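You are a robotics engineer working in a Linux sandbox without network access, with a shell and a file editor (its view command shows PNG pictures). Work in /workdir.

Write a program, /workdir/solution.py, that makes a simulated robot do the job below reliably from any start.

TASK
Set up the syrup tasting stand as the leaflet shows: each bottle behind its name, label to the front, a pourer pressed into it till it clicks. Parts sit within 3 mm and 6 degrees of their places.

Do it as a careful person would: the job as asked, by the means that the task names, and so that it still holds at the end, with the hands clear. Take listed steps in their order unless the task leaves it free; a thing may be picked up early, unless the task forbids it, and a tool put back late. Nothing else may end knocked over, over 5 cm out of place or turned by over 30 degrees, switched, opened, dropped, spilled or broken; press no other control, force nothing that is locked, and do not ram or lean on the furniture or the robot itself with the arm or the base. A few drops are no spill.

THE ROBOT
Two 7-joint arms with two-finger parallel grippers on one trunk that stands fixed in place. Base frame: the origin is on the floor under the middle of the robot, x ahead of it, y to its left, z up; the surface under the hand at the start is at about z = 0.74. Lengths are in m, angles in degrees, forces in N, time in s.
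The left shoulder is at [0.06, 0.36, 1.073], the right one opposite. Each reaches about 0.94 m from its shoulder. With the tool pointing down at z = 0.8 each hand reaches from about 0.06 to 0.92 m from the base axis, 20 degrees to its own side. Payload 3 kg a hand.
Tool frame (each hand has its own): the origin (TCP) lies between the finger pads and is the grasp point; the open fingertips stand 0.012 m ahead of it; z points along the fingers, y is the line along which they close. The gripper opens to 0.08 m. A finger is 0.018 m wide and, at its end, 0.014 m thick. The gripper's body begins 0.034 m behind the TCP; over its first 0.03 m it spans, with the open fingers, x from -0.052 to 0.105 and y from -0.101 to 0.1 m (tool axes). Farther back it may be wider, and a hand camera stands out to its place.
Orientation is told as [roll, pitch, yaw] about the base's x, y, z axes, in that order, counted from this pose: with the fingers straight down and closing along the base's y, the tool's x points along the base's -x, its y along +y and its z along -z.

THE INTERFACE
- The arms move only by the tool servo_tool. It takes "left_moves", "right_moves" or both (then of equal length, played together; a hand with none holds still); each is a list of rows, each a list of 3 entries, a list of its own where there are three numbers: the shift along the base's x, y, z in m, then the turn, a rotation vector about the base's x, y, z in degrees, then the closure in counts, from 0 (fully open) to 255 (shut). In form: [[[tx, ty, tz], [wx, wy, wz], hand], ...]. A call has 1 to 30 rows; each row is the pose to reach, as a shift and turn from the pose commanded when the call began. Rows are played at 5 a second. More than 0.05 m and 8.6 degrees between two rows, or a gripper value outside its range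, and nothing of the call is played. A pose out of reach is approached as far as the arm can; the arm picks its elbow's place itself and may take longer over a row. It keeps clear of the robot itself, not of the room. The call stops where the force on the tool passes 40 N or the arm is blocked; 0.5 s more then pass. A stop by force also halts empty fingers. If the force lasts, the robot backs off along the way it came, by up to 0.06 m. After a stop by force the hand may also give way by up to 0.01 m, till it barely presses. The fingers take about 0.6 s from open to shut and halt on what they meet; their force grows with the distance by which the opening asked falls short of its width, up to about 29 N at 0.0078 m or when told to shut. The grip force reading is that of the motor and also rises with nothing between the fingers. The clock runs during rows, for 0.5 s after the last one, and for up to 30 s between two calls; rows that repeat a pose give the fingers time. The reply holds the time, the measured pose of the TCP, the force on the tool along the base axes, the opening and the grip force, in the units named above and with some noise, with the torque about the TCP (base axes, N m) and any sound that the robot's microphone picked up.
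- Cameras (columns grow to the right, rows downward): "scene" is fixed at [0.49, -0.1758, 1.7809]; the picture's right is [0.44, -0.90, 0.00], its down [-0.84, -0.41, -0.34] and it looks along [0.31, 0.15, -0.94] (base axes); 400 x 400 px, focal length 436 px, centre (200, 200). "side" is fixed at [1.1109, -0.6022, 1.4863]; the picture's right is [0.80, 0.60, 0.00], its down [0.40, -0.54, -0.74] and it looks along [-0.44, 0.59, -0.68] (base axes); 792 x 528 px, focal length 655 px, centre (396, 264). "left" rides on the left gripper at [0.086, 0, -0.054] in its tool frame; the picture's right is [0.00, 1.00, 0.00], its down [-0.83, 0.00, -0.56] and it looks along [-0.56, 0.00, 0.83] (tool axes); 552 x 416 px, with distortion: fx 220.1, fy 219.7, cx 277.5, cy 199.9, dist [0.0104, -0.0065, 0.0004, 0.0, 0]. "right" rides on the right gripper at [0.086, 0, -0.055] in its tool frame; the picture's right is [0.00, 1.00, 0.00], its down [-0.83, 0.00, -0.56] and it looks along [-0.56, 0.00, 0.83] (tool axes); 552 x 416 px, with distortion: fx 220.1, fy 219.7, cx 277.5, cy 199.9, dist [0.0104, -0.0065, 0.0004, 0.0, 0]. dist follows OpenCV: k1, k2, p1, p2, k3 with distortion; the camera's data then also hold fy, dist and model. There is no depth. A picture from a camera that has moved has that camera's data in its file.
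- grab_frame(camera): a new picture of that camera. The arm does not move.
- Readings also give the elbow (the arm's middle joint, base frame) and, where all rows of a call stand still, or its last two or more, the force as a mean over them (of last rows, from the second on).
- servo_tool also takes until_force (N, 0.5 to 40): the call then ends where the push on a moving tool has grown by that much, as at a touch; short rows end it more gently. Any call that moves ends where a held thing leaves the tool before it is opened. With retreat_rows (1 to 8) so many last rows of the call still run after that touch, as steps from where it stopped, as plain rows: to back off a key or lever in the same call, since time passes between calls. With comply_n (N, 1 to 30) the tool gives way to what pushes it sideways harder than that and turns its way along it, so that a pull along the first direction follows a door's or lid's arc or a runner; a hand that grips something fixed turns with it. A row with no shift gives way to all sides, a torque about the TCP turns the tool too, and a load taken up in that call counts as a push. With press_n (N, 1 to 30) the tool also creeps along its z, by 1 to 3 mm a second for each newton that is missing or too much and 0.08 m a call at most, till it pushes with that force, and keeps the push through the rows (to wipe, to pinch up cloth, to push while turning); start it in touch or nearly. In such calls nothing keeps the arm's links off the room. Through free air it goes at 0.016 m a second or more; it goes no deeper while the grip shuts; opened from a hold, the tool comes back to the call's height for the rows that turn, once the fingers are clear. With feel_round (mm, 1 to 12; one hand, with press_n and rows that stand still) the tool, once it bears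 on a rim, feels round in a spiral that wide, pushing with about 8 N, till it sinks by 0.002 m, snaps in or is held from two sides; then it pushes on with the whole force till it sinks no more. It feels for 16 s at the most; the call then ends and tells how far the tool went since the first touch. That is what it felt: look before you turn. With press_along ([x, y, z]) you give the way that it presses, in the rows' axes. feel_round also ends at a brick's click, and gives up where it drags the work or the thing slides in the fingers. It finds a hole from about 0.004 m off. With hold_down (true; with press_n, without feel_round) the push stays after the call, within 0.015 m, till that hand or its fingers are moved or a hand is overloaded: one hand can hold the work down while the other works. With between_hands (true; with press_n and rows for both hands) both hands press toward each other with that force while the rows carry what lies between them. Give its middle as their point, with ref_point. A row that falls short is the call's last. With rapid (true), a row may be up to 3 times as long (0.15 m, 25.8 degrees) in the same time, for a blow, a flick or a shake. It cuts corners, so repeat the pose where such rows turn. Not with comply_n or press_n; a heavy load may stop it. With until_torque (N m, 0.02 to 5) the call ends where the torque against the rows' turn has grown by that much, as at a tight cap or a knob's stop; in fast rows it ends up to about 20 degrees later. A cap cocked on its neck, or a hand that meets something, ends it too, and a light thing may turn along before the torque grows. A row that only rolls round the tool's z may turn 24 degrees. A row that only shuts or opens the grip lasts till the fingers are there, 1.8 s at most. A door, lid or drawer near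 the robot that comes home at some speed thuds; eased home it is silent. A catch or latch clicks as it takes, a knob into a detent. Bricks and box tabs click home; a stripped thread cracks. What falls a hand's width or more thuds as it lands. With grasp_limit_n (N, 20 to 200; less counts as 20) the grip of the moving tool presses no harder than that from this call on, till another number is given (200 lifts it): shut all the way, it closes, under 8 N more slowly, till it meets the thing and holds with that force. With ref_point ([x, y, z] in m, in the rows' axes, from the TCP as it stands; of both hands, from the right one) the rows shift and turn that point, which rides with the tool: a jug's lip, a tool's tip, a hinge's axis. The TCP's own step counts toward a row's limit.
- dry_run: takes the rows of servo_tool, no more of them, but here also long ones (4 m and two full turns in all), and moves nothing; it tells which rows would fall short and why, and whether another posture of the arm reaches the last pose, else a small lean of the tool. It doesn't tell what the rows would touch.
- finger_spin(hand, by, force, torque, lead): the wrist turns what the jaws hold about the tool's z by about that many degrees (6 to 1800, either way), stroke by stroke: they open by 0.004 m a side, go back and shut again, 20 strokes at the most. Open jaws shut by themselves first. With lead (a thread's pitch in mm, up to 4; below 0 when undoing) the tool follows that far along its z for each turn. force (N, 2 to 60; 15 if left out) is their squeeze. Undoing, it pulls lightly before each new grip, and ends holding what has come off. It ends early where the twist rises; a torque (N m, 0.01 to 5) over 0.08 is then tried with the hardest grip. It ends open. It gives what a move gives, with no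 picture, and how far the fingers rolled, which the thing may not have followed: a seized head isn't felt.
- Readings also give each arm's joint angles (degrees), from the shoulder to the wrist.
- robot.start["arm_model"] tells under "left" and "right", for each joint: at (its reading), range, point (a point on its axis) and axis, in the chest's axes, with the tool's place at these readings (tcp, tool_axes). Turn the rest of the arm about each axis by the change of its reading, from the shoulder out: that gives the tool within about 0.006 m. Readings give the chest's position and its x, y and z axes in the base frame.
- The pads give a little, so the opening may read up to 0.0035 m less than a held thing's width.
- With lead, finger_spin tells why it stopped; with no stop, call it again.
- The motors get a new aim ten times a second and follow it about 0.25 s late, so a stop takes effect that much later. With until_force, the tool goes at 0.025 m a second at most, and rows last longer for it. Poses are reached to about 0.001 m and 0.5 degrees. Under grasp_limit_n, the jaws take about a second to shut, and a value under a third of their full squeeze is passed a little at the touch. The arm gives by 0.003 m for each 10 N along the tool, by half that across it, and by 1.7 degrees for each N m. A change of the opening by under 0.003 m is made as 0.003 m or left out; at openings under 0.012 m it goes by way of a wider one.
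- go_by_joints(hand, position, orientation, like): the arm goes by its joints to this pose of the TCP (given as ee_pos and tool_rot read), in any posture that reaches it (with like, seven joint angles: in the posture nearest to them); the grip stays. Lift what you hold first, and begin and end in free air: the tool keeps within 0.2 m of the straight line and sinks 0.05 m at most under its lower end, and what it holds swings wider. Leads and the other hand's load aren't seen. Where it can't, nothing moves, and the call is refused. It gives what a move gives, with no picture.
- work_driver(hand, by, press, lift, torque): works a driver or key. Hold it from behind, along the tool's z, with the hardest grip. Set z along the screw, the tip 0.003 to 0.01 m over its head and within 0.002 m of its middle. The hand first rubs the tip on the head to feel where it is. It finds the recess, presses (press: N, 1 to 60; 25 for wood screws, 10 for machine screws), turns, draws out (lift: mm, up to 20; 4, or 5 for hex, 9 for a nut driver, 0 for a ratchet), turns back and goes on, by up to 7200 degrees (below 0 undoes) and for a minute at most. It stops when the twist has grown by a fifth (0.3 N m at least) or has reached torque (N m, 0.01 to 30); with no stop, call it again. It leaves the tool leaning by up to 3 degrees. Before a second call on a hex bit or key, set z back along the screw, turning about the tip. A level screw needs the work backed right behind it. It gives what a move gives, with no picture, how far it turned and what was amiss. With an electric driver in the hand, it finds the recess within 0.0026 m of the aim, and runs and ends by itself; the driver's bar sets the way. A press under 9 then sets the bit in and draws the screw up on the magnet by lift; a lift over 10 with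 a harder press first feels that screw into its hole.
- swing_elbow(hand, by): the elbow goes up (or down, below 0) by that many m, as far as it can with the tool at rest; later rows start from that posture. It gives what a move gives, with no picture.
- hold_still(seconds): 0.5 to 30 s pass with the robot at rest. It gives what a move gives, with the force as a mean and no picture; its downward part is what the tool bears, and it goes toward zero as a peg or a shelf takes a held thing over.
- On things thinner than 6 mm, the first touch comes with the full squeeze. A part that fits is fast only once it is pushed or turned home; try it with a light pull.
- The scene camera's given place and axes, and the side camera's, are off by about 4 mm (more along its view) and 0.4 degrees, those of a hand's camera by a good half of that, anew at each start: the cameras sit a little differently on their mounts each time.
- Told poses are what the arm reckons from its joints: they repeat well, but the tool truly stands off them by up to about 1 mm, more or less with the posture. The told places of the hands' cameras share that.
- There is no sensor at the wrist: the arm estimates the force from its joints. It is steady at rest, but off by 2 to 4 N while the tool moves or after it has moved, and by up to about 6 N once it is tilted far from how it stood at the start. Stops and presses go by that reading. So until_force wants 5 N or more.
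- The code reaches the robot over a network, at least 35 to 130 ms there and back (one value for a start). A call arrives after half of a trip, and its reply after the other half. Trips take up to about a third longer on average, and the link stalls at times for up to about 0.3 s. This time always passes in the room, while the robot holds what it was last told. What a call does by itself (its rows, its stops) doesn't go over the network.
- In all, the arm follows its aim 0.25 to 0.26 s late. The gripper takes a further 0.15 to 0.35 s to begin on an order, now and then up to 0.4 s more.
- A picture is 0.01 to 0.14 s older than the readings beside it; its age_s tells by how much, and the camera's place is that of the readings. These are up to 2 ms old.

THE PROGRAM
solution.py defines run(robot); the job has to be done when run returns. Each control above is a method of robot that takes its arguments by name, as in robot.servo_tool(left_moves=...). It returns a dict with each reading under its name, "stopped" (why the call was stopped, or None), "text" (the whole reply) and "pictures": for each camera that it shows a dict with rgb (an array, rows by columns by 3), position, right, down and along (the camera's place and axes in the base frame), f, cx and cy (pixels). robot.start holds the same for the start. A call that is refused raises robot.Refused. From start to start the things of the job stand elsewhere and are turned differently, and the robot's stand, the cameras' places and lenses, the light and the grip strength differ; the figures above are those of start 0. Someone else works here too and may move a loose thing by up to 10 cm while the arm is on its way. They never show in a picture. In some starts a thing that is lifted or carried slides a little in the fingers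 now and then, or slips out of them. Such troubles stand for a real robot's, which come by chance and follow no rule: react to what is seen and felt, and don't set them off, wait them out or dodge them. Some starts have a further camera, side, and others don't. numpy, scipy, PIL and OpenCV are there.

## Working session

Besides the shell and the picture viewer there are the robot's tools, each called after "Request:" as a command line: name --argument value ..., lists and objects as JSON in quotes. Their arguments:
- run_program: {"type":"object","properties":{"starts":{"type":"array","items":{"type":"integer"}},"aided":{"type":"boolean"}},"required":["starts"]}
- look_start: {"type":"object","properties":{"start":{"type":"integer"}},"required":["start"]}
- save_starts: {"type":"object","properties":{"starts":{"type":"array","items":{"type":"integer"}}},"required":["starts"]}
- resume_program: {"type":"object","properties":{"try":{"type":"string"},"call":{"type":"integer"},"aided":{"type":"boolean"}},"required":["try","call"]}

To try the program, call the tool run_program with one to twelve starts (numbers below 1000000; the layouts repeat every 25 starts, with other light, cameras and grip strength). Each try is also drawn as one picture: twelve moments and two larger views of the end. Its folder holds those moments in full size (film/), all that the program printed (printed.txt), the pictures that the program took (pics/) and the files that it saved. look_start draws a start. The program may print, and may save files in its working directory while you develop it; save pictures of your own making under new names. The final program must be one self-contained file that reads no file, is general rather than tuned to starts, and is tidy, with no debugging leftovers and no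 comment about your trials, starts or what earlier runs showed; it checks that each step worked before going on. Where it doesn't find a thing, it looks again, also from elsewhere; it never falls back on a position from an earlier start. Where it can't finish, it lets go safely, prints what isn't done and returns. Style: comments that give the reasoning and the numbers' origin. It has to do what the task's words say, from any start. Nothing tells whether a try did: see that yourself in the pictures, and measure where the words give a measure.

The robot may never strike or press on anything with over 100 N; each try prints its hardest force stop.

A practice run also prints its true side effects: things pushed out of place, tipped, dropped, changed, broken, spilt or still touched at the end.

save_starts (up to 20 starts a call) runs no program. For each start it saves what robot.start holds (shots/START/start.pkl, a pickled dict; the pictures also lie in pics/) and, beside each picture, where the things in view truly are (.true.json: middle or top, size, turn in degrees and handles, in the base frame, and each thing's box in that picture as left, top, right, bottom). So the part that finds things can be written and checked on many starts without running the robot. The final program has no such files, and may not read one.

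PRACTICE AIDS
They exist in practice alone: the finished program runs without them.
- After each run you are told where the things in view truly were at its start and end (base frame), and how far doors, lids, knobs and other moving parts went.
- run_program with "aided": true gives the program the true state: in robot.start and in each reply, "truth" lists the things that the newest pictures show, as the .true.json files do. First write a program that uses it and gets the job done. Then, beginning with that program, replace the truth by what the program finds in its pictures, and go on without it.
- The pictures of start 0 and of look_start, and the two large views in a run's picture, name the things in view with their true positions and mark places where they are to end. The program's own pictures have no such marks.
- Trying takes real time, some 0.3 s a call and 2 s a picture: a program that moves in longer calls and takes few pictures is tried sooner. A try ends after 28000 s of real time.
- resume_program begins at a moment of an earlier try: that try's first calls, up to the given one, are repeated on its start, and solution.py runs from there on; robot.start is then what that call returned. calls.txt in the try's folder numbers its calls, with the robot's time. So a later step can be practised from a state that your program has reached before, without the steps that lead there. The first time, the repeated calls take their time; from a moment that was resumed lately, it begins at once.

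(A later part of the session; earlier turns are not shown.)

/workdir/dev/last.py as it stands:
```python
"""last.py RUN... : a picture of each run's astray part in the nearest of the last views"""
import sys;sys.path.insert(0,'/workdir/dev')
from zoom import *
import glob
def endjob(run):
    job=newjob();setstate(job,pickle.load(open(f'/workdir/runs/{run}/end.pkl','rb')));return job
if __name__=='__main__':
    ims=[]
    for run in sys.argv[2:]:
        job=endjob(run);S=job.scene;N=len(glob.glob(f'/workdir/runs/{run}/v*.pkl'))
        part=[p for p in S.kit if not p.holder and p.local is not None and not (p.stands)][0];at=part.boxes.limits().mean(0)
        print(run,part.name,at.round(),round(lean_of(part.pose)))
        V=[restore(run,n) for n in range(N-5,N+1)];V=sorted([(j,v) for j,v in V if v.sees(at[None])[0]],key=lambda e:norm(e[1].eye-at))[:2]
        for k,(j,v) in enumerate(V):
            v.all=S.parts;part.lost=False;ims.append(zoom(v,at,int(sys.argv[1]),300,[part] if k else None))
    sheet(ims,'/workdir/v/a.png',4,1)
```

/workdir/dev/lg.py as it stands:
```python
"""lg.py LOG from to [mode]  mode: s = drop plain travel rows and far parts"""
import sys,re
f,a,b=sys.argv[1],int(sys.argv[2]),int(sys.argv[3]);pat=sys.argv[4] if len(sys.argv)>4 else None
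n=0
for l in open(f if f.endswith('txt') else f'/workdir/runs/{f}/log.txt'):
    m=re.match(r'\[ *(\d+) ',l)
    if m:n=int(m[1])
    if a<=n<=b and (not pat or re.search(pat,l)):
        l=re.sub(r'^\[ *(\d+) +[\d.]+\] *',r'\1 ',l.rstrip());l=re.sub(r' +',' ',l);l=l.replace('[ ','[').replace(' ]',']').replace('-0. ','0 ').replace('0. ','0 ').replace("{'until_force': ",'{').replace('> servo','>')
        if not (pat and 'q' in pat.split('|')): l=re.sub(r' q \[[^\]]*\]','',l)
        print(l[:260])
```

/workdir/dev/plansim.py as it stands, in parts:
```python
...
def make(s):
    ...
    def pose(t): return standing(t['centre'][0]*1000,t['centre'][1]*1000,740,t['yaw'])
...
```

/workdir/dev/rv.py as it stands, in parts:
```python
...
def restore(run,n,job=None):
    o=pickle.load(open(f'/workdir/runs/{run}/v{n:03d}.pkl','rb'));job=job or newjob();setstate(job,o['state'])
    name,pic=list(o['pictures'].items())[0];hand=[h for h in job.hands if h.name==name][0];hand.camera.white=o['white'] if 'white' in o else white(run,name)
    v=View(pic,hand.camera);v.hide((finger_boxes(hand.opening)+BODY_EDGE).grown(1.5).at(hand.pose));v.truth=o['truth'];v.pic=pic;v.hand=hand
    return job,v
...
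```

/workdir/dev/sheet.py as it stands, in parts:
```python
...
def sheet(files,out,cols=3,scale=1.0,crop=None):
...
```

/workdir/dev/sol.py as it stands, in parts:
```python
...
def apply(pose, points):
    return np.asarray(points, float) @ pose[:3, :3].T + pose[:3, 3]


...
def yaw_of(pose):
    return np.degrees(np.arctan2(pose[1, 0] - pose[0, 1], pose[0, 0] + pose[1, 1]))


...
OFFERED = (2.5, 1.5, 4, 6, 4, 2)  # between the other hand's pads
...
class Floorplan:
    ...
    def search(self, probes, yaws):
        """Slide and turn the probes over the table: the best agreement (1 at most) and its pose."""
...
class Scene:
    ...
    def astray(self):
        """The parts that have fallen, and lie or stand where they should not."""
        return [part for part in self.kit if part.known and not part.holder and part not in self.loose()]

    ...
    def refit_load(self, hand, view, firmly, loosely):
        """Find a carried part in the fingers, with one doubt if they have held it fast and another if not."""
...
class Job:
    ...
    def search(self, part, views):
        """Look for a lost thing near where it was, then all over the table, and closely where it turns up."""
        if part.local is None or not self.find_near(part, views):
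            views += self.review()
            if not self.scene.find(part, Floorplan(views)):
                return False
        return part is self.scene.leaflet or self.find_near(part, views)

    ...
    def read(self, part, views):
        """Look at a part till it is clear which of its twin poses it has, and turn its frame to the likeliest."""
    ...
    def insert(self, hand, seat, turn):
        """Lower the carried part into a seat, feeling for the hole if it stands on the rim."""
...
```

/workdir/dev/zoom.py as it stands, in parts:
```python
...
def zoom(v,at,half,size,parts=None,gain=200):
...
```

View /workdir/v/a.png

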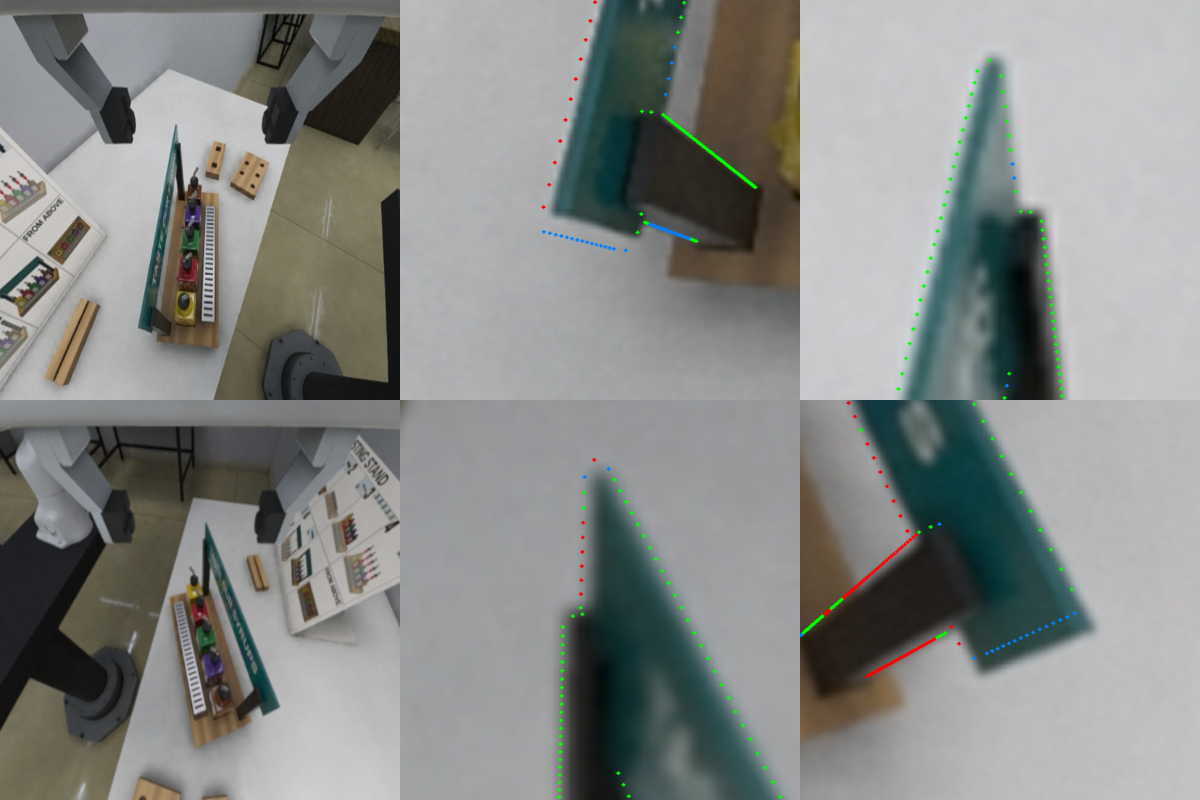

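```bash
cd /workdir && for r in 020_start71 019_start58; do n=$(python3 dev/lg.py $r 0 3000 'fill .* sign G' | tail -1 | cut -d' ' -f1); python3 dev/lg.py $r 22 22 'sign' | tail -2;  python3 dev/lg.py $r $n $((n+22)) 'fill|jaws|^ (sign|sign rest|base) d|> ' | cut -c1-130 | awk '/jaws/{c++; if(c>1)next} !/jaws/{c=0} {print}' | tail -27; echo; done
```

```text
22 fit 10v #10: sign rest d[-1.7 -2.3 0.][0 0 0.5] n1361 s0.81 E
 sign rest d[-0.5 -0.2 0.][0 0 -0.1] n1265 s0.96 E
535 fill left sign G(0.0,0.0,42.0 y0.0 l0.0)w3.5 turn 0 cost 0.2
536 > r 14r [529.9 -560.6 1049.6] [0 -0.3 0.3] F [-0.2 1.6 -0.9] w80.0
537 > l 14r [833.4 295.9 867.2] [5.5 -0.1 -73.8] F [1.5 1.1 -2.] w80.0
539 > l 3r [831.6 296.2 840.5] [6. 0.1 -73.7] F [1.1 1. 0.] w80.0
541 > l 1r [831.7 296.2 840.7] [6. 0.1 -73.7] F [1.2 1.1 0.] w38.5
542 > l 3r {7.0} [832.3 295.9 841.] [6.2 -0.2 -73.4] F [1.2 1.2 -0.3] w38.5
543 > l 13r {7.0} [837.4 297.6 789.7] [6.2 -0.2 -73.4] F [0.4 -0.3 1.5] w38.5
544 > l 1r [837.4 297.7 789.8] [6.1 -0.2 -73.4] F [0.4 -0.2 1.3] w3.6
545 > l 7r [834.3 296.4 826.] [6.2 -0.2 -73.4] F [1. -1. -2.6] w4.0
546 > l 9r [789.4 72.2 985.] [0.5 -0.3 -61.4] F [1.5 1.7 -0.6] w4.0
547 > l 4r [730.1 54.7 985.9] [0.2 -0.2 -63.3] F [1.7 1.1 0.5] w4.0
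548 fit 1v #116: jaws d[0 0 0.][0 0 -0.] n66 s0.98 E[-1.6 1.8 1.2] l0 -0.4 t0
549 > l 10r [510.7 34. 1001.8] [0 -7.5 -16.9] F [0.3 0.2 -1.5] w4.0
550 > l 6r [428.8 32.6 1067.4] [0 -20.2 0.] F [1. -0.4 -0.5] w4.0
552 > l 9r [656.5 174. 1069.5] [0 -20.3 -52.3] F [0.9 1.1 0.2] w4.0
553 > swing l 0r {'by': 0.2} [656.4 173.3 1069.8] [0 -20.3 -52.2] F [1.7 0.2 -1.] w4.0
554 > l 9r [729.7 285.1 1067.5] [-0.2 -20.1 -100.1] F [0.3 -1.2 0.2] w4.0
555 > swing l 0r {'by': 0.2} [729.5 285.1 1067.3] [-0.2 -20.2 -100.] F [2.7 -0.9 -0.3] w4.0
557 > l 8r [557.1 253.8 1067.8] [0.2 -19.8 -60.3] F [3. 0.1 -0.5] w4.0

22 fit 10v #10: sign rest d[-1.5 -1.6 -0.][0 0 1.] n1838 s0.78 E[-0.2 0.8 -0.] l0 0.0 t0
 sign rest d[0.3 0 -0.][0 0 -0.] n1608 s0.87 E[-0.2 0.5 -0.] l0 -0.0 t0
522 fill left sign G(0.0,0.0,42.0 y0.0 l0.0)w3.5 turn 0 cost 0.2
523 > l 12r [818.8 183.4 866.8] [6. 0.1 -102.9] F [-1.3 0.5 1.5] w80.2
525 > l 3r [819.3 185.2 841.] [6.1 0.1 -102.9] F [-0.9 0.7 0.7] w80.2
527 > l 1r [819.3 185.4 841.] [6.1 0.1 -102.9] F [-1. 1. 0.9] w39.1
528 > l 3r {7.0} [819.3 185.4 841.] [6.1 0.1 -102.9] F [-1. 1. 0.8] w39.1
529 > l 13r {7.0} [824.9 184.5 788.7] [6.1 0.1 -102.9] F [-0.8 0.3 1.7] w39.1
530 > l 1r [824.7 184.5 788.7] [6.4 -0.2 -103.4] F [-1.2 -0.8 1.3] w3.4
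531 > l 9r [819.5 185.3 840.3] [5.9 -0.2 -103.4] F [-0.3 0.1 3.6] w4.2
532 > l 6r [819.4 185.7 984.6] [5.9 -0.3 -103.4] F [0 -0.1 0.9] w4.2
533 > l 9r [651.9 -26. 985.3] [0.1 -0.2 -87.9] F [-2. 1.8 -1.2] w4.2
534 > l 3r [652.1 -25.9 985.1] [0.1 -0.2 -87.9] F [-2. 1.9 -1.2] w4.2
535 fit 1v #103: jaws d[0 0.1 0.][0 0 0.] n60 s0.97 E[0.6 2.4 1.1] l0 0.1 t0
536 > l 5r {7.0} [652.7 -26.8 971.3] [0.1 -1.2 -87.5] F [-1.1 0.9 1.4] w4.2
537 > l 22r {7.0} [653.1 -26.8 936.3] [0 -1.1 -87.4] F [-1.8 0.5 2.9] w4.2
538 > l 2r {7.0} [652.9 -27. 935.3] [0 -1.1 -87.4] F [-1.2 -0.2 4.] w4.2
539 > l 2r [652.8 -26.9 935.6] [0 -1.3 -87.4] F [-1.1 0.2 2.7] w4.2
540 > l 1r [652.9 -26.8 934.7] [0 -1.3 -87.4] F [-0.2 0.5 2.] w39.1
541 > l 7r [652.7 -26.3 986.8] [0 -1.3 -87.4] F [-0.6 -2. 0.3] w39.1
542 > l 7r [574.2 55.7 1127.5] [0 -0.2 -80.3] F [-0.8 -0.8 0.] w80.2
544 > l 19r [469.8 -71.7 1161.1] [0 -20.3 20.3] F [-1. -1.1 0.7] w80.2
```

```bash
cd /workdir && python3 dev/last.py 200 020_start62 020_start64 020_start63 020_start65 020_start67 && timeout 500 python3 dev/why.py 020_start62 020_start64 020_start63 020_start65 020_start67 | cut -c1-260
```

```text
020_start62 post [830.  15. 749.] 90
020_start64 post [883. -26. 749.] 90
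020_start63 sign [790. 214. 741.] 88
020_start65 sign [894. 252. 756.] 107
020_start67 sign [763.  80. 741.] 90
020_start62 post
  left [('reach', 260)]
  right [('reach', 220), ('w18 a:grape bot a:pourer h:base h:pourer h:rose bott', 4), ('w18 a:grape bot a:mint bott a:pourer h:mint bott h:own h:pourer h:rose bott', 2), ('w18 a:pourer f:base h:base h:caramel b h:grape bot h:mint bott h:pourer h:rose bott', 4)
  drag None [('put_right', False), ('meeting', False), ('lay_aside', False)]
020_start64 post
  left [('reach', 248), ('w18 a:lemon bot a:pourer a:rose bott h:base h:grape bot h:pourer', 4), ('w18 a:lemon bot a:pourer a:rose bott h:grape bot h:mint bott h:pourer h:rose bott', 2), ('w18 a:lemon bot a:pourer a:rose bott h:base h:grape bot h:mint bott h:p
  right [('reach', 260)]
  drag None [('put_right', False), ('meeting', False), ('lay_aside', False)]
020_start63 sign
  left []
  right []
  drag None [('put_right', False), ('meeting', False), ('lay_aside', False)]
020_start65 sign
  left [('reach', 132)]
  right [('reach', 132)]
  drag None [('put_right', False), ('meeting', False), ('lay_aside', False)]
020_start67 sign
  left []
  right []
  drag None [('put_right', False), ('meeting', False), ('lay_aside', False)]
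```

View /workdir/v/a.png

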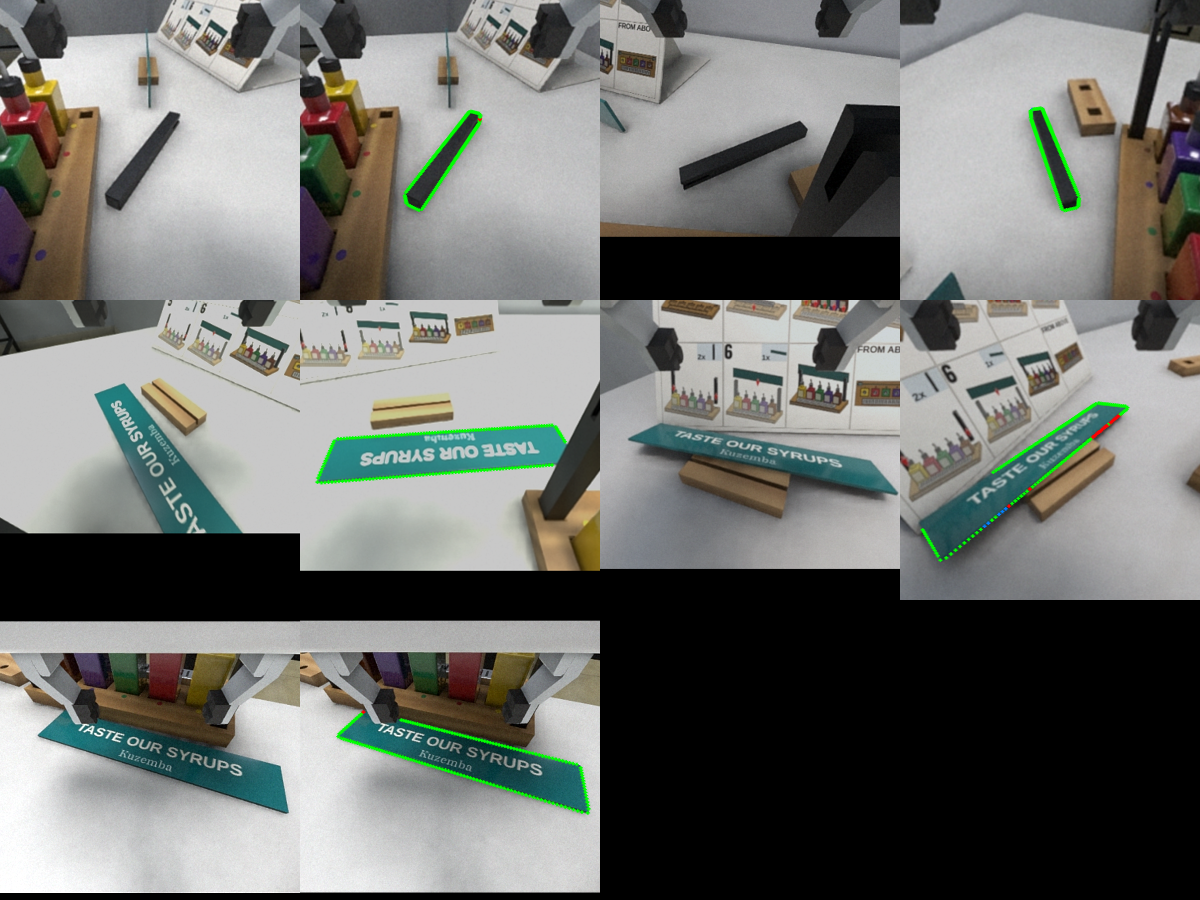

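```bash
cd /workdir && cat dev/fallsim.py dev/slips.py; cat dev/plansim.py | head -70; ls runs
```

```text
"""fallsim.py kind trials start..."""
import sys;sys.path.insert(0,'/workdir/dev')
from plansim import *
import plansim,io
kind,N=sys.argv[1],int(sys.argv[2])
for s in map(int,sys.argv[3:]):
    rng=np.random.default_rng(s);k=dict(grid=0,bottle=rng.integers(1,6),pourer=rng.integers(6,11),post=rng.integers(11,13),sign=13)[kind]
    with contextlib.redirect_stdout(io.StringIO()):
        job=sim(s,until=lambda j:sum(b.seat is not None for b in j.scene.kit)>=k)
    S,P=job.scene,job.planner;m=P.next_move(P.open_seats())
    if not m: continue
    for trial in range(N):
        with P.imagining():
            b=m.part;a,z=b.pose[:2,3],m.seat.pose()[:2,3]
            for _ in range(2000):
                xy=a+(z-a)*np.clip(rng.uniform(-1.3,1.2),0,1)+rng.normal(0,45,2)
                under=[q for q in S.parts if 'wood'==q.shape.colour and q.boxes.grown(-4).contain(np.array([[*xy,750]]))[0]]
                turn=frame(turn=-90*X)@standing(0,0,0,rng.uniform(0,360) if kind=='pourer' else 0) if kind!='grid' else frame(turn=rng.choice([90,180])*X)
                rest=b.shape.lying(turn) if kind!='pourer' else frame((0,-25,10.8))@turn
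                pose=standing(*xy,under[0].boxes.limits()[1,2] if under else TABLE,rng.uniform(0,360))@rest
                if b.shape.boxes.at(pose).gap(S.obstacles(b,exactly=under[0] if under else None))>0.2 and xy[0]>545:break
            b.put(pose);print(f'  {under[0].name if under else "table"}({xy[0]:.0f},{xy[1]:.0f},{yaw_of(pose):.0f}) gap {b.boxes.gap(S.obstacles(b,exactly=under[0] if under else None)):.0f}',end=' ')
            if kind=='post': S.unread={b};TRUE.update(acc=np.eye(4),frame=b.shape.telltale.twins[rng.integers(4)][:3,:3])
            for h in job.hands:h.aim=h.local=h.park;h.load=None
            sim(s,job,until=lambda j:b.seat or b.stands)
            S.unread=set()
import re,glob,sys,numpy as np
for f in sorted(sum((glob.glob(f'/workdir/runs/{p}*/log.txt') for p in sys.argv[1:]),[])):
    L=open(f).read().splitlines();take=None;rows=[]
    for l in L:
        if m:=re.search(r'\] +take (\w+) (.*?) G',l): take=m[2];rows=[];w0=None
        if (m:=re.match(r'\[ *\d+ +([\d.]+)\] +> servo (\w) (\d+)r.*?\[([^\]]*)\] \[[^\]]*\] F \[[^\]]*\] w([\d.]+)(.*)',l)) and take:
            t,p,w=float(m[1]),np.array(m[4].split(),float),float(m[5])
            rows.append((t,p,w,int(m[3])))
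            if 'left the tool' in m[6]:
                k=max(i for i,r in enumerate(rows[:-1]) if r[3]==1)
                print(f.split('/')[-2],take,f'after {t-rows[k][0]:.1f}s, call {len(rows)-1-k} ({t-rows[-2][0]:.1f}s of {rows[-1][3]}r): up {p[2]-rows[k][1][2]:.0f} away {np.linalg.norm((p-rows[k][1])[:2]):.0f} w{w}');take=None
import sys;sys.path.insert(0,'/workdir/dev')
from pt import *
import geo,types
LEAF={0:(930,274,-86),2:(945,253,-104),4:(996,406,-90),8:(915,280,-98),11:(1011,253,-102),13:(975,298,-74),1:(933,370,-84),3:(975,292,-92),6:(939,427,-100),9:(930,334,-84),12:(978,361,-80),16:(963,274,-84)}
def make(s):
    robot=types.SimpleNamespace(start=geo.start(s));job=Job(robot);S=job.scene;T=geo.truth(s)
    def of(n): return [t for t in T if n in t['name']]
    def pose(t): return standing(t['centre'][0]*1000,t['centre'][1]*1000,740,t['yaw'])
    S.base.put(pose(of('base')[0]));S.grid.put(pose(of('grid')[0]))
    for b in S.bottles:b.put(pose(of(b.name.split()[0])[0]))
    P=of('syrup');c=np.mean([t['centre'] for t in P],0);S.pourer_block.put(pose(dict(centre=c,yaw=P[0]['yaw']))@frame((0,5,0)))
    P=of('sign post');S.post_block.put(pose(dict(centre=np.mean([t['centre'] for t in P],0),yaw=P[0]['yaw'])))
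    S.rest.put(pose(of('tasting sign')[0]))
    if s in LEAF: S.leaflet.put(standing(*LEAF[s][:2],740,LEAF[s][2]))
    else: S.leaflet.put(S.rest.pose@frame((-50,85,0)))
    S.unread=set();S.front_edge=531.
    for h in job.hands:h.aim=h.local=h.park
    return job
LOG=[];PATHS=[]
def _play(self,poses,**k):
    assert not poses or np.isfinite(self.strain(poses[-1])[0]) or LOG.append('STRAIN') or 1
    if self.load and not k: PATHS.append((self.load.name,[self.load.shape.boxes.at(p@inverse(self.pose)@self.load.pose).limits()[0,2]-740 for p in poses]))
    if self.load: self.top=max(getattr(self,'top',0),max(self.load.shape.boxes.at(p@inverse(self.pose)@self.load.pose).limits()[0,2] for p in poses))
    self.aim=self.local=poses[-1]
    if not self.load:self.opening=self.asked if self.asked else self.want
    self.clicked=True;return True
Hand.play=_play;Hand.raise_elbow=lambda s:None;Hand.look=lambda s:types.SimpleNamespace(hide=lambda b:None,blind=Boxes(),eye=(s.pose@s.mount)[:3,3])
Scene.watch=lambda *a:None;Scene.faults=lambda *a:[];Job.measure=lambda *a:None;Job.review=lambda s:[];Scene.refit_load=lambda *a:None
TRUE={}
def _votes(self,part,views):
    v=np.zeros(len(part.shape.telltale.twins))
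    for k,tw in enumerate(part.shape.telltale.twins):
        for side,view in itertools.product(part.shape.telltale.sides,views):
            face=part.pose@tw@side;sight=view.eye-apply(face,part.shape.telltale.points).mean(0);a,b,_=unit(sight)@face[:3,:3]
            R=(TRUE['frame'].T@(TRUE['acc']@tw)[:3,:3])
            v[k]+=ramp(-b,.45,.55)*ramp(abs(a),.12,.07)*(1 if R[2,2]>.9 and abs(R[0,0])>.9 else -1)
    return v
Scene.votes=_votes
_read=Job.read
def read(self,part,views):
    p=part.pose;LOG.append('READ');_read(self,part,views);TRUE['acc']=TRUE['acc']@inverse(p)@part.pose
Job.read=read
_ho=Job.hand_over
def ho(self,mg):
    m,g=mg
    LOG.append(f'PASS{m.hand.name[0].upper()}{m.cost:.1f}w{m.grasp.width:.0f}p{angle(m.grasp.hold[:3,2],g.hold[:3,2]):.0f}@{m.seat.pose()[:3,3].round().astype(int)}');_ho(self,mg)
Job.hand_over=ho
_dr=Job.drag
def dr(self,st):
    part,h,tool,shift=st
    h.want=0;LOG.append(f'DRAG{shift.round()}p{lean_of(tool@TOOL_DOWN):.0f}');_dr(self,st);l=part.shape.lying(part.pose)
    part.local=standing(*part.boxes.limits().mean(0)[:2],TABLE,yaw_of(part.pose@inverse(l)))@l
Job.drag=dr
def _fl(self,views=()):
    for p in self.scene.parts:
        if p.lost:
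            low,high=p.boxes.limits();self.look_at(np.array([(x,y,high[2]+3) for x in (low[0]-60,high[0]+60) for y in (low[1]-60,high[1]+60)]),Z,[]);p.lost=False
Job.find_lost=_fl
_take=Job.take
def take(self,h,p,g):
    h.want=g.width
    if p is self.scene.base: LOG.append(f'BASE({p.pose[0,3]:.0f},{p.pose[1,3]:.0f},{yaw_of(p.pose):.0f})[{h.name[0]}{g.width:.0f}:{g.cost:.1f}]')
    return _take(self,h,p,g)
Job.take=take
_fill=Job.fill
def fill(self,m):
    h,p,g,seat=m.hand,m.part,m.grasp,m.seat;h.top=0
    LOG.append(('' if seat.holder else 'PARK-' if seat.local[2,2]>.9 else 'LAY-')+f'{p.name[:3]}{h.name[0].upper()}{m.cost:.1f}'+('n' if g.width==20.8 else 'c' if g.width==20.5 else '')+(f'p{lean_of(g.hold@TOOL_DOWN):.0f}' if lean_of(g.hold@TOOL_DOWN)>25 else ''))
    _fill(self,m)
    if h.top>740+150 and p.name!='sign':LOG[-1]+=f'^{h.top-740:.0f}'
002_start1
004_start0
005_start1
006_start0
007_start5
008_start5
009_start0
009_start1
009_start11
009_start12
009_start13
009_start16
009_start2
009_start3
009_start4
009_start6
009_start8
009_start9
010_start10
010_start5
011_start10
011_start5
012_start0
012_start10
012_start5
012_start7
013_start0
013_start10
013_start3
013_start4
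013_start5
013_start7
014_start25
014_start26
014_start27
014_start29
014_start30
014_start31
014_start33
014_start34
014_start36
014_start37
014_start43
014_start44
015_start0
015_start31
015_start33
015_start37
015_start43
015_start44
016_start33
017_start29
018_start33
019_start50
019_start51
019_start52
019_start53
019_start54
019_start55
019_start56
019_start57
019_start58
019_start59
019_start60
019_start61
020_start62
020_start63
020_start64
020_start65
020_start66
020_start67
020_start68
020_start69
020_start70
020_start71
020_start72
020_start73
```

```bash
cd /workdir && python3 dev/slips.py 01 020; sed -n 70,120p dev/plansim.py; cat dev/all.sh; cat > /tmp/a.py <<'E'
import sys;sys.path.insert(0,'/workdir/dev')
from plansim import *
for s in range(25):
    S=make(s).scene;f=lambda p:f'({p.pose[0,3]:.0f},{p.pose[1,3]:.0f},{yaw_of(p.pose):.0f})'
    print(s,'base',f(S.base),'posts',f(S.post_block),'pourers',f(S.pourer_block),'rest',f(S.rest),'grid',f(S.grid),'bottles',np.mean([b.pose[:2,3] for b in S.bottles],0).round())
E
python3 /tmp/a.py
```

```text
012_start7 lemon bottle after 59.0s, call 20 (4.1s of 18r): up 48 away 145 w21.3
013_start0 rose bottle after 3.7s, call 2 (1.2s of 8r): up 100 away 18 w0.0
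013_start4 rose bottle after 2.4s, call 1 (2.4s of 10r): up 64 away 0 w21.1
014_start31 caramel bottle after 2.1s, call 1 (2.1s of 10r): up 61 away 1 w19.3
014_start33 mint bottle after 2.6s, call 1 (2.6s of 10r): up 63 away 0 w28.3
014_start37 drip grid after 4.5s, call 2 (2.7s of 7r): up 166 away 1 w0.0
014_start43 rose bottle after 6.2s, call 3 (1.5s of 11r): up 221 away 141 w0.0
014_start44 mint bottle after 8.9s, call 4 (1.3s of 6r): up 81 away 359 w0.0
015_start31 drip grid after 3.0s, call 2 (1.2s of 7r): up 122 away 1 w0.0
016_start33 rose bottle after 1.8s, call 1 (1.8s of 10r): up 46 away 0 w0.0
016_start33 rose bottle after 2.3s, call 1 (2.3s of 9r): up 50 away 3 w0.0
016_start33 rose bottle after 1.4s, call 1 (1.4s of 10r): up 31 away 1 w20.3
016_start33 pourer after 6.4s, call 3 (2.1s of 12r): up 184 away 247 w0.0
019_start52 mint bottle after 4.5s, call 2 (2.0s of 8r): up 23 away 58 w29.0
019_start55 caramel bottle after 7.5s, call 4 (1.5s of 5r): up -4 away 137 w29.0
019_start56 drip grid after 3.3s, call 2 (1.5s of 7r): up 168 away 0 w0.0
019_start56 pourer after 3.8s, call 2 (1.5s of 4r): up 115 away 0 w0.0
019_start58 mint bottle after 10.6s, call 4 (1.8s of 5r): up -4 away 180 w28.9
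019_start59 grape bottle after 2.0s, call 1 (2.0s of 10r): up 59 away 0 w0.0
019_start61 lemon bottle after 4.0s, call 2 (1.4s of 4r): up 123 away 0 w28.5
020_start64 mint bottle after 1.4s, call 1 (1.4s of 5r): up 23 away 1 w28.1
    if h.top>740+150 and p.name!='sign':LOG[-1]+=f'^{h.top-740:.0f}'
Job.fill=fill
_tr=Job.travel
def travel(self,h,goal):
    try:_tr(self,h,goal)
    except Setback:
        ob=lambda p,S=self.scene:[(q.name[:7],round((h.body(p,h.opening if h.load else WIDE)+h.carried.at(p)).gap(q.boxes))) for q in S.parts if not q.within(h) and (h.body(p,h.opening if h.load else WIDE)+h.carried.at(p)).gap(q.boxes)<20]
        LOG.append(f'[{bool(h.load)} {h.coordinates(h.aim).round()} {ob(h.aim)} > {h.coordinates(goal).round()} {ob(goal)} s{h.strain(goal)} o{h.body(goal,h.opening if h.load else WIDE).gap(self.planner.in_the_way(h)):.0f}]');raise
Job.travel=travel
_la=Job.look_at
def la(self,pts,n,e,hands=None,gap=None):
    try: return _la(self,pts,n,e,hands,gap)
    except Setback:
        V=list(self.planner.vantages(pts,n,hands or self.lookers(),[v.eye for v in e],gap));LOG.append(f'[{len(V)} places {[(h.name,h.coordinates(h.aim).round(),h.coordinates(p).round()) for h,p in V[:2]]}]');raise
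Job.look_at=la
def sim(s,job=None,until=lambda job:False):
    job=job or make(s);PATHS.clear();t0=time.time();LOG.clear();n=0
    for _ in range(40):
        try:
            if until(job) or not job.step():break
        except Setback as e:
            LOG.append(f'!{e}!');n+=1
            if n>0:LOG.append('FAIL');break
    B=job.scene.base.pose
    print(s,f'{time.time()-t0:.0f}s',' '.join(LOG),f'({B[0,3]:.0f},{B[1,3]:.0f},{yaw_of(B):.0f})',[f'{len(z)}r{np.mean(z):.0f}' for n in ('bottle','pourer','post') if (z:=sum((zz for m,zz in PATHS if n in m),[]))],flush=True);return job
if __name__=='__main__':
    for s in map(int,sys.argv[1:]): sim(s)
cd /workdir; export OMP_NUM_THREADS=1 OPENBLAS_NUM_THREADS=1
(python3 dev/plansim.py 0 2 4 6 8 10 12 14 16 18 20 22 24 > /tmp/p0.txt 2>&1 & sleep 2; python3 dev/plansim.py 1 3 5 7 9 11 13 15 17 19 21 23 > /tmp/p1.txt 2>&1; wait); sort -n /tmp/p0.txt /tmp/p1.txt | sed -E 's/ ?(lem|ros|min|gra|car)L0\.[0-9]//g; s/ (pou|pos)[RL]0\.[0-9]//g'
0 base (830,-134,10) posts (833,-328,-101) pourers (646,-331,-127) rest (816,165,-84) grid (581,-63,75) bottles [713. 214.]
1 base (745,1,-92) posts (869,-309,-109) pourers (678,-292,-89) rest (847,303,-91) grid (606,13,78) bottles [670. 295.]
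2 base (801,-211,4) posts (851,-379,-76) pourers (633,-412,-112) rest (823,136,-81) grid (599,-128,89) bottles [685. 191.]
3 base (816,-87,-175) posts (827,-300,-99) pourers (676,-275,-95) rest (868,308,-83) grid (590,69,-90) bottles [720. 252.]
4 base (721,19,-80) posts (830,-241,-83) pourers (633,-269,-58) rest (922,317,-70) grid (574,46,86) bottles [711. 350.]
5 base (748,-9,-95) posts (830,-283,-72) pourers (638,-323,-108) rest (911,168,-91) grid (591,-64,109) bottles [681. 285.]
6 base (811,25,13) posts (783,-165,-87) pourers (623,-200,-71) rest (831,309,-90) grid (583,91,-86) bottles [700. 385.]
7 base (738,-37,-89) posts (880,-244,-71) pourers (607,-316,-99) rest (858,290,-95) grid (571,1,-91) bottles [658. 263.]
8 base (908,-183,24) posts (767,-396,-110) pourers (643,-374,-93) rest (830,182,-103) grid (633,-69,72) bottles [706. 181.]
9 base (717,23,-86) posts (783,-269,-106) pourers (651,-299,-87) rest (844,194,-92) grid (574,40,-102) bottles [653. 290.]
10 base (848,-40,-163) posts (808,-286,-112) pourers (673,-309,-104) rest (850,268,-87) grid (616,6,-103) bottles [730. 303.]
11 base (807,-116,170) posts (760,-306,-76) pourers (649,-311,-88) rest (859,182,-82) grid (584,-14,-87) bottles [691. 238.]
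12 base (702,-35,-87) posts (781,-310,-72) pourers (625,-303,-104) rest (869,281,-98) grid (870,-85,65) bottles [698. 255.]
13 base (887,-73,-20) posts (834,-297,-129) pourers (612,-320,-103) rest (857,272,-81) grid (636,-86,-72) bottles [695. 281.]
14 base (714,88,-85) posts (881,-146,-54) pourers (627,-176,-77) rest (861,323,-94) grid (602,45,-90) bottles [701. 414.]
15 base (754,-3,-92) posts (888,-201,-109) pourers (636,-281,-104) rest (856,256,-90) grid (593,-42,-84) bottles [715. 296.]
16 base (838,-192,2) posts (788,-403,-89) pourers (625,-363,-110) rest (793,95,-88) grid (613,-84,-96) bottles [682. 184.]
17 base (768,0,-95) posts (841,-284,-116) pourers (651,-278,-95) rest (887,298,-87) grid (635,-30,-80) bottles [732. 316.]
18 base (787,-28,-80) posts (874,-337,-69) pourers (678,-318,-110) rest (906,225,-88) grid (638,-74,-83) bottles [732. 243.]
19 base (710,12,-88) posts (851,-218,-70) pourers (609,-272,-100) rest (845,374,-85) grid (599,67,-86) bottles [697. 338.]
20 base (841,-22,158) posts (770,-254,-111) pourers (639,-283,-67) rest (865,305,-97) grid (603,-40,-81) bottles [688. 330.]
21 base (850,-48,-14) posts (762,-256,-76) pourers (629,-270,-92) rest (843,299,-74) grid (596,85,-90) bottles [676. 311.]
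22 base (833,-55,-23) posts (815,-304,-80) pourers (651,-301,-102) rest (847,303,-79) grid (591,76,94) bottles [691. 268.]
23 base (757,81,-92) posts (748,-179,-93) pourers (625,-191,-66) rest (907,330,-90) grid (614,161,-99) bottles [714. 397.]
24 base (676,25,-100) posts (809,-231,-90) pourers (662,-233,-91) rest (892,215,-96) grid (822,14,-91) bottles [674. 312.]
```

```bash
cd /workdir && cat > dev/lifts.py <<'E'
"""lifts.py PREFIX... : per run the sequence of lifts; * real slip, ~ slid (by truth), _ practice drop"""
import re,glob,sys,numpy as np
for f in sorted(sum((glob.glob(f'/workdir/runs/{p}*/log.txt') for p in sys.argv[1:]),[])):
    out=[];first=False
    for l in open(f).read().splitlines():
        if m:=re.search(r'\] +take (\w+) (.*?) G',l): out.append({'grid':'G','bottle':'B','pourer':'p','post':'T','sign':'S','base':'b'}[m[2].split()[-1]]);first=True
        elif 'left the tool' in l and '> servo' in l and out: out[-1]+='*'
        elif 'DROP' in l: out[-1]+='_'
        elif 'did not get hold' in l and out and '!' not in out[-1]: out[-1]+='!'
        elif first and (m:=re.search(r'jaws d\[.*?\]\[.*?\] n\d+ s[\d.]+ E\[(.*?)\]',l)):
            first=False
            if float(m[1].split()[2])>3.5: out[-1]+='~'
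    s=' '.join(out)
    if '*' in s or '~' in s or len(sys.argv)==2: print(f.split('/')[-2],s)
E
python3 dev/lifts.py 01 020
```

```text
012_start7 G b B B B*
013_start0 G B b B B B B*
013_start4 G b B B B B*
014_start31 G~ b b! G B*
014_start33 G G~ b B B B*
014_start36 G B b B B B B B~ p p p p p T T S
014_start37 G*
014_start43 G b b b b b B B B*
014_start44 G b B B B*
015_start31 G b G* G~
016_start33 G G b b B B B B* B* B B*~ B B p p~ p* B! B! B! B!
018_start33 G G b B~ B B B B p p p p p T T S
019_start51 G_ G b B B B~ B B p p p_ p p p p p T T S
019_start52 G b B B B B B*~ B p p p p p T_ T
019_start55 G b B_ B*~ B B B_ B B B p p p p_ p
019_start56 G b G_ G* G B B B B B B p_ p p p p*
019_start58 G G b B B B_ B*~ B B_ B B p p p p p_ p T_ T T_ T S
019_start59 G b B~ B B B B B B* B p p p p_
019_start61 G B* B_ B b B B B B_
020_start64 G b B B B*~ B B B B_ B p p p p p T T_
```

```bash
cd /workdir && grep -c '\] *drag ' runs/0[12]*/log.txt | grep -v ':0'; for r in 020_start63 020_start68 020_start73; do echo == $r; n=$(python3 dev/lg.py $r 0 3000 'DROP post' | head -1 | cut -d' ' -f1); python3 dev/lg.py $r $n 3000 'DROP|!|^[0-9]+ (read|rescue|hand_over|fill|drag|= \[|look #|= (left|right))' | awk '!(/!/ && $0==p){print}{p=$0}' | cut -c1-150 | head -52; done
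```

```text
runs/019_start50/log.txt:1
runs/019_start53/log.txt:4
runs/019_start56/log.txt:1
runs/019_start57/log.txt:6
runs/020_start65/log.txt:1
runs/020_start68/log.txt:1
runs/020_start72/log.txt:1
runs/020_start73/log.txt:1
== 020_start63
523 DROP post
526 ! the post slipped out of the fingers
567 ! it does not show which way round the post is
591 ! it does not show which way round the post is
623 ! there is no place to look from
639 ! the left hand has no free way
673 ! there is no place to look from
680 ! there is no place to look from
758 DROP sign
761 ! the sign slipped out of the fingers
768 ! nothing can be done with the sign
788 ! nothing can be done with the sign
799 ! nothing can be done with the sign
809 ! nothing can be done with the sign
824 ! nothing can be done with the sign
== 020_start68
388 DROP post
391 ! the post slipped out of the fingers
417 ! the right hand has no free way
442 ! the right hand has no free way
465 ! the right hand has no free way
561 ! it does not show which way round the post is
584 ! it does not show which way round the post is
662 DROP sign
665 ! the sign slipped out of the fingers
== 020_start73
567 DROP post
570 ! the post slipped out of the fingers
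599 ! the post is nowhere to be seen
659 ! it does not show which way round the post is
871 ! the left hand has no free way
878 ! the left hand has no free way
```

```bash
cd /workdir && cat > dev/st.py <<'E'
"""st.py RUN FROM TO : the story of a run in few lines"""
import sys,re
f,a,b=sys.argv[1],int(sys.argv[2]),int(sys.argv[3]);n=0;prev='';extra=sys.argv[4] if len(sys.argv)>4 else 'XXXX'
for l in open(f'/workdir/runs/{f}/log.txt'):
    m=re.match(r'\[ *(\d+) +[\d.]+\] *(.*)',l)
    if not m: continue
    n,t=int(m[1]),re.sub(r' +',' ',m[2]).replace('[ ','[').replace(' ]',']').replace('-0. ','0 ').replace('0. ','0 ')
    t=re.sub(r'(\d)\.\d(?=[,) \]])',r'\1',t) if not t.startswith('= [') else t
    t=re.sub(r' q \[[^\]]*\]','',t)
    if a<=n<=b and t!=prev and (re.match(r'DROP|!|read|rescue|hand_over|fill|drag|inspect|review|slide_base|centre|= \[|'+extra,t) or 'left the tool' in t):
        print(n,t[:150]);prev=t
E
python3 dev/st.py 020_start63 523 757 'look #'| head -90
```

```text
523 DROP post
526 ! the post slipped out of the fingers
528 look #105 right (797,-284,1003 y-0 l0) open 79.6
530 look #106 right (796,-339,1034 y99 l20) open 79.6
532 look #107 right (802,-284,1053 y-179 l0) open 79.6
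535 look #108 right (821,-128,878 y-59 l20) open 79.6
535 rescue post
535 hand_over right post G(-0,-8,117 y-90 l90)w17 turn 0 cost 11 at (771,-195,855 y0 l47) taker G(0,0,152 y-90 l20)w17.5
537 look #109 right (826,-195,866 y36 l0) open 79.6
539 look #110 right (825,-194,792 y36 l0) open 79.6
546 read post .
546 = [0 0 0 0.] 0.0s
548 look #111 left (763,3,1040 y13 l53) open 79.6
548 = [-1. 0 0 0.] 0.0s
551 look #112 left (772,-30,1063 y89 l46) open 79.6
551 = [0 0 0 0.] 0.0s
556 look #113 left (772,25,1051 y-90 l67) open 79.6
556 = [0 0 0 0.] 0.0s
561 look #114 left (771,-13,986 y90 l47) open 79.6
561 = [0 -0.1 0 0.] 0.0s
564 look #115 left (611,21,1056 y8 l50) open 79.6
564 = [-1. 0 0 0.] 0.0s
567 look #116 left (772,-50,1026 y-90 l47) open 79.6
567 = [0 0 0 0.] 0.0s
567 ! it does not show which way round the post is
567 rescue post
568 look #117 right (771,-115,941 y-90 l42) open 17.3
568 hand_over right post G(0,-7,117 y-90 l89)w17 turn 0 cost 9 at (770,-195,855 y0 l46) taker G(0,0,152 y-90 l20)w17.5
570 read post .
570 = [0 0 0 0.] 0.0s
572 look #118 left (762,3,1040 y13 l54) open 79.6
572 = [-1. 0 0 0.] 0.0s
576 look #119 left (771,-30,1064 y90 l46) open 79.6
576 = [0 0 0 0.] 0.0s
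581 look #120 left (772,24,1051 y-90 l66) open 79.6
581 = [0 0 0 0.] 0.0s
585 look #121 left (771,-14,987 y90 l47) open 79.6
585 = [0 -0.3 0 0.] 0.0s
588 look #122 left (610,20,1056 y8 l50) open 79.6
588 = [-1. 0 0 0.] 0.0s
591 look #123 left (771,-50,1025 y-89 l46) open 79.6
591 = [0 0 0 0.] 0.0s
591 ! it does not show which way round the post is
591 rescue post
592 look #124 right (771,-114,941 y-90 l42) open 17.3
592 fill right post G(0,-8,118 y-90 l89)w17 turn 0 cost 2.8
596 look #125 right (739,-480,779 y-0 l0) open 17.3
603 look #126 right (760,-536,878 y80 l19) open 80.0
607 look #127 right (762,-425,878 y-80 l20) open 80.0
609 look #128 right (659,-478,927 y-0 l20) open 80.0
609 rescue post
609 hand_over right post G(-0,-8,87 y90 l90)w17 turn 0 cost 7 at (765,-394,899 y30 l67) taker G(0,0,152 y-90 l20)w17.5
611 look #129 right (770,-478,866 y-0 l1) open 80.0
613 look #130 right (771,-479,792 y-0 l1) open 80.0
620 read post .
620 = [0 0 0 0.] 0.0s
623 look #131 left (745,-225,965 y22 l67) open 79.6
623 = [0 0 0 0.] 0.0s
623 ! there is no place to look from
623 rescue post
624 look #132 right (726,-327,941 y119 l22) open 17.3
624 hand_over right post G(-0,-32,97 y87 l88)w17 turn 0 cost 6 at (757,-278,863 y34 l54) taker G(0,0,152 y-90 l20)w17.5
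628 read post .
628 = [0 0 0 0.] 0.0s
632 look #133 left (633,-133,1002 y-160 l61) open 79.6
632 = [0 0 0 0.] 0.0s
636 look #134 left (663,-117,1031 y-55 l44) open 79.6
636 = [0 -0.2 0 0.] 0.0s
639 look #135 left (780,18,1024 y-166 l65) open 79.6
639 = [0 0 0 0.] 0.0s
639 ! the left hand has no free way
639 rescue post
640 look #136 right (728,-226,947 y122 l34) open 17.3
640 fill right post G(0,-19,89 y87 l83)w17 turn 0 cost 2.2
646 look #137 right (732,-481,790 y0 l7) open 17.1
653 look #138 right (720,-535,878 y79 l20) open 79.8
657 look #139 right (734,-464,895 y-100 l0) open 79.8
659 look #140 right (619,-480,928 y-0 l19) open 79.8
659 rescue post
659 hand_over right post G(-0,-8,87 y90 l90)w17 turn 0 cost 8 at (765,-394,899 y30 l67) taker G(0,0,152 y-90 l20)w17.5
662 look #141 right (733,-479,866 y178 l0) open 79.8
664 look #142 right (731,-480,793 y178 l0) open 79.8
670 read post .
670 = [0 0 0 0.] 0.0s
673 look #143 left (746,-225,965 y23 l67) open 79.6
673 = [0 0 0 0.] 0.0s
673 ! there is no place to look from
673 rescue post
674 look #144 right (726,-326,940 y120 l23) open 17.3
674 hand_over right post G(0,-8,87 y89 l90)w17 turn 0 cost 7 at (765,-393,899 y30 l67) taker G(0,0,152 y-90 l20)w17.5
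```

```bash
cd /workdir && cat > /tmp/a.py <<'E'
import sys;sys.path.insert(0,'/workdir/dev')
from zoom import *
ims=[]
for run,ns in (('020_start63',(111,112,113,114,115,116,131,133,134,135)),):
  for n in ns:
    job,v=restore(run,n);v.all=job.scene.parts;p=[h.load for h in job.hands if h.load][0]
    job.scene.refit_load([h for h in job.hands if h.load][0],v,OFFERED,OFFERED)
    ims.append(zoom(v,apply(p.pose,[0,0,87]),110,300,None,260))
for n in (105,106,107,108,109,110,126,127,128,130):
    job,v=restore(run,n);job2,_=restore(run,110 if n<120 else 130);p=job2.scene.astray()[0]
    ims.append(zoom(v,apply(p.pose,[0,0,87]),110,300,None,300))
sheet(ims,'/workdir/v/a.png',5,1)
E
python3 /tmp/a.py
```

```text
(no output)
```

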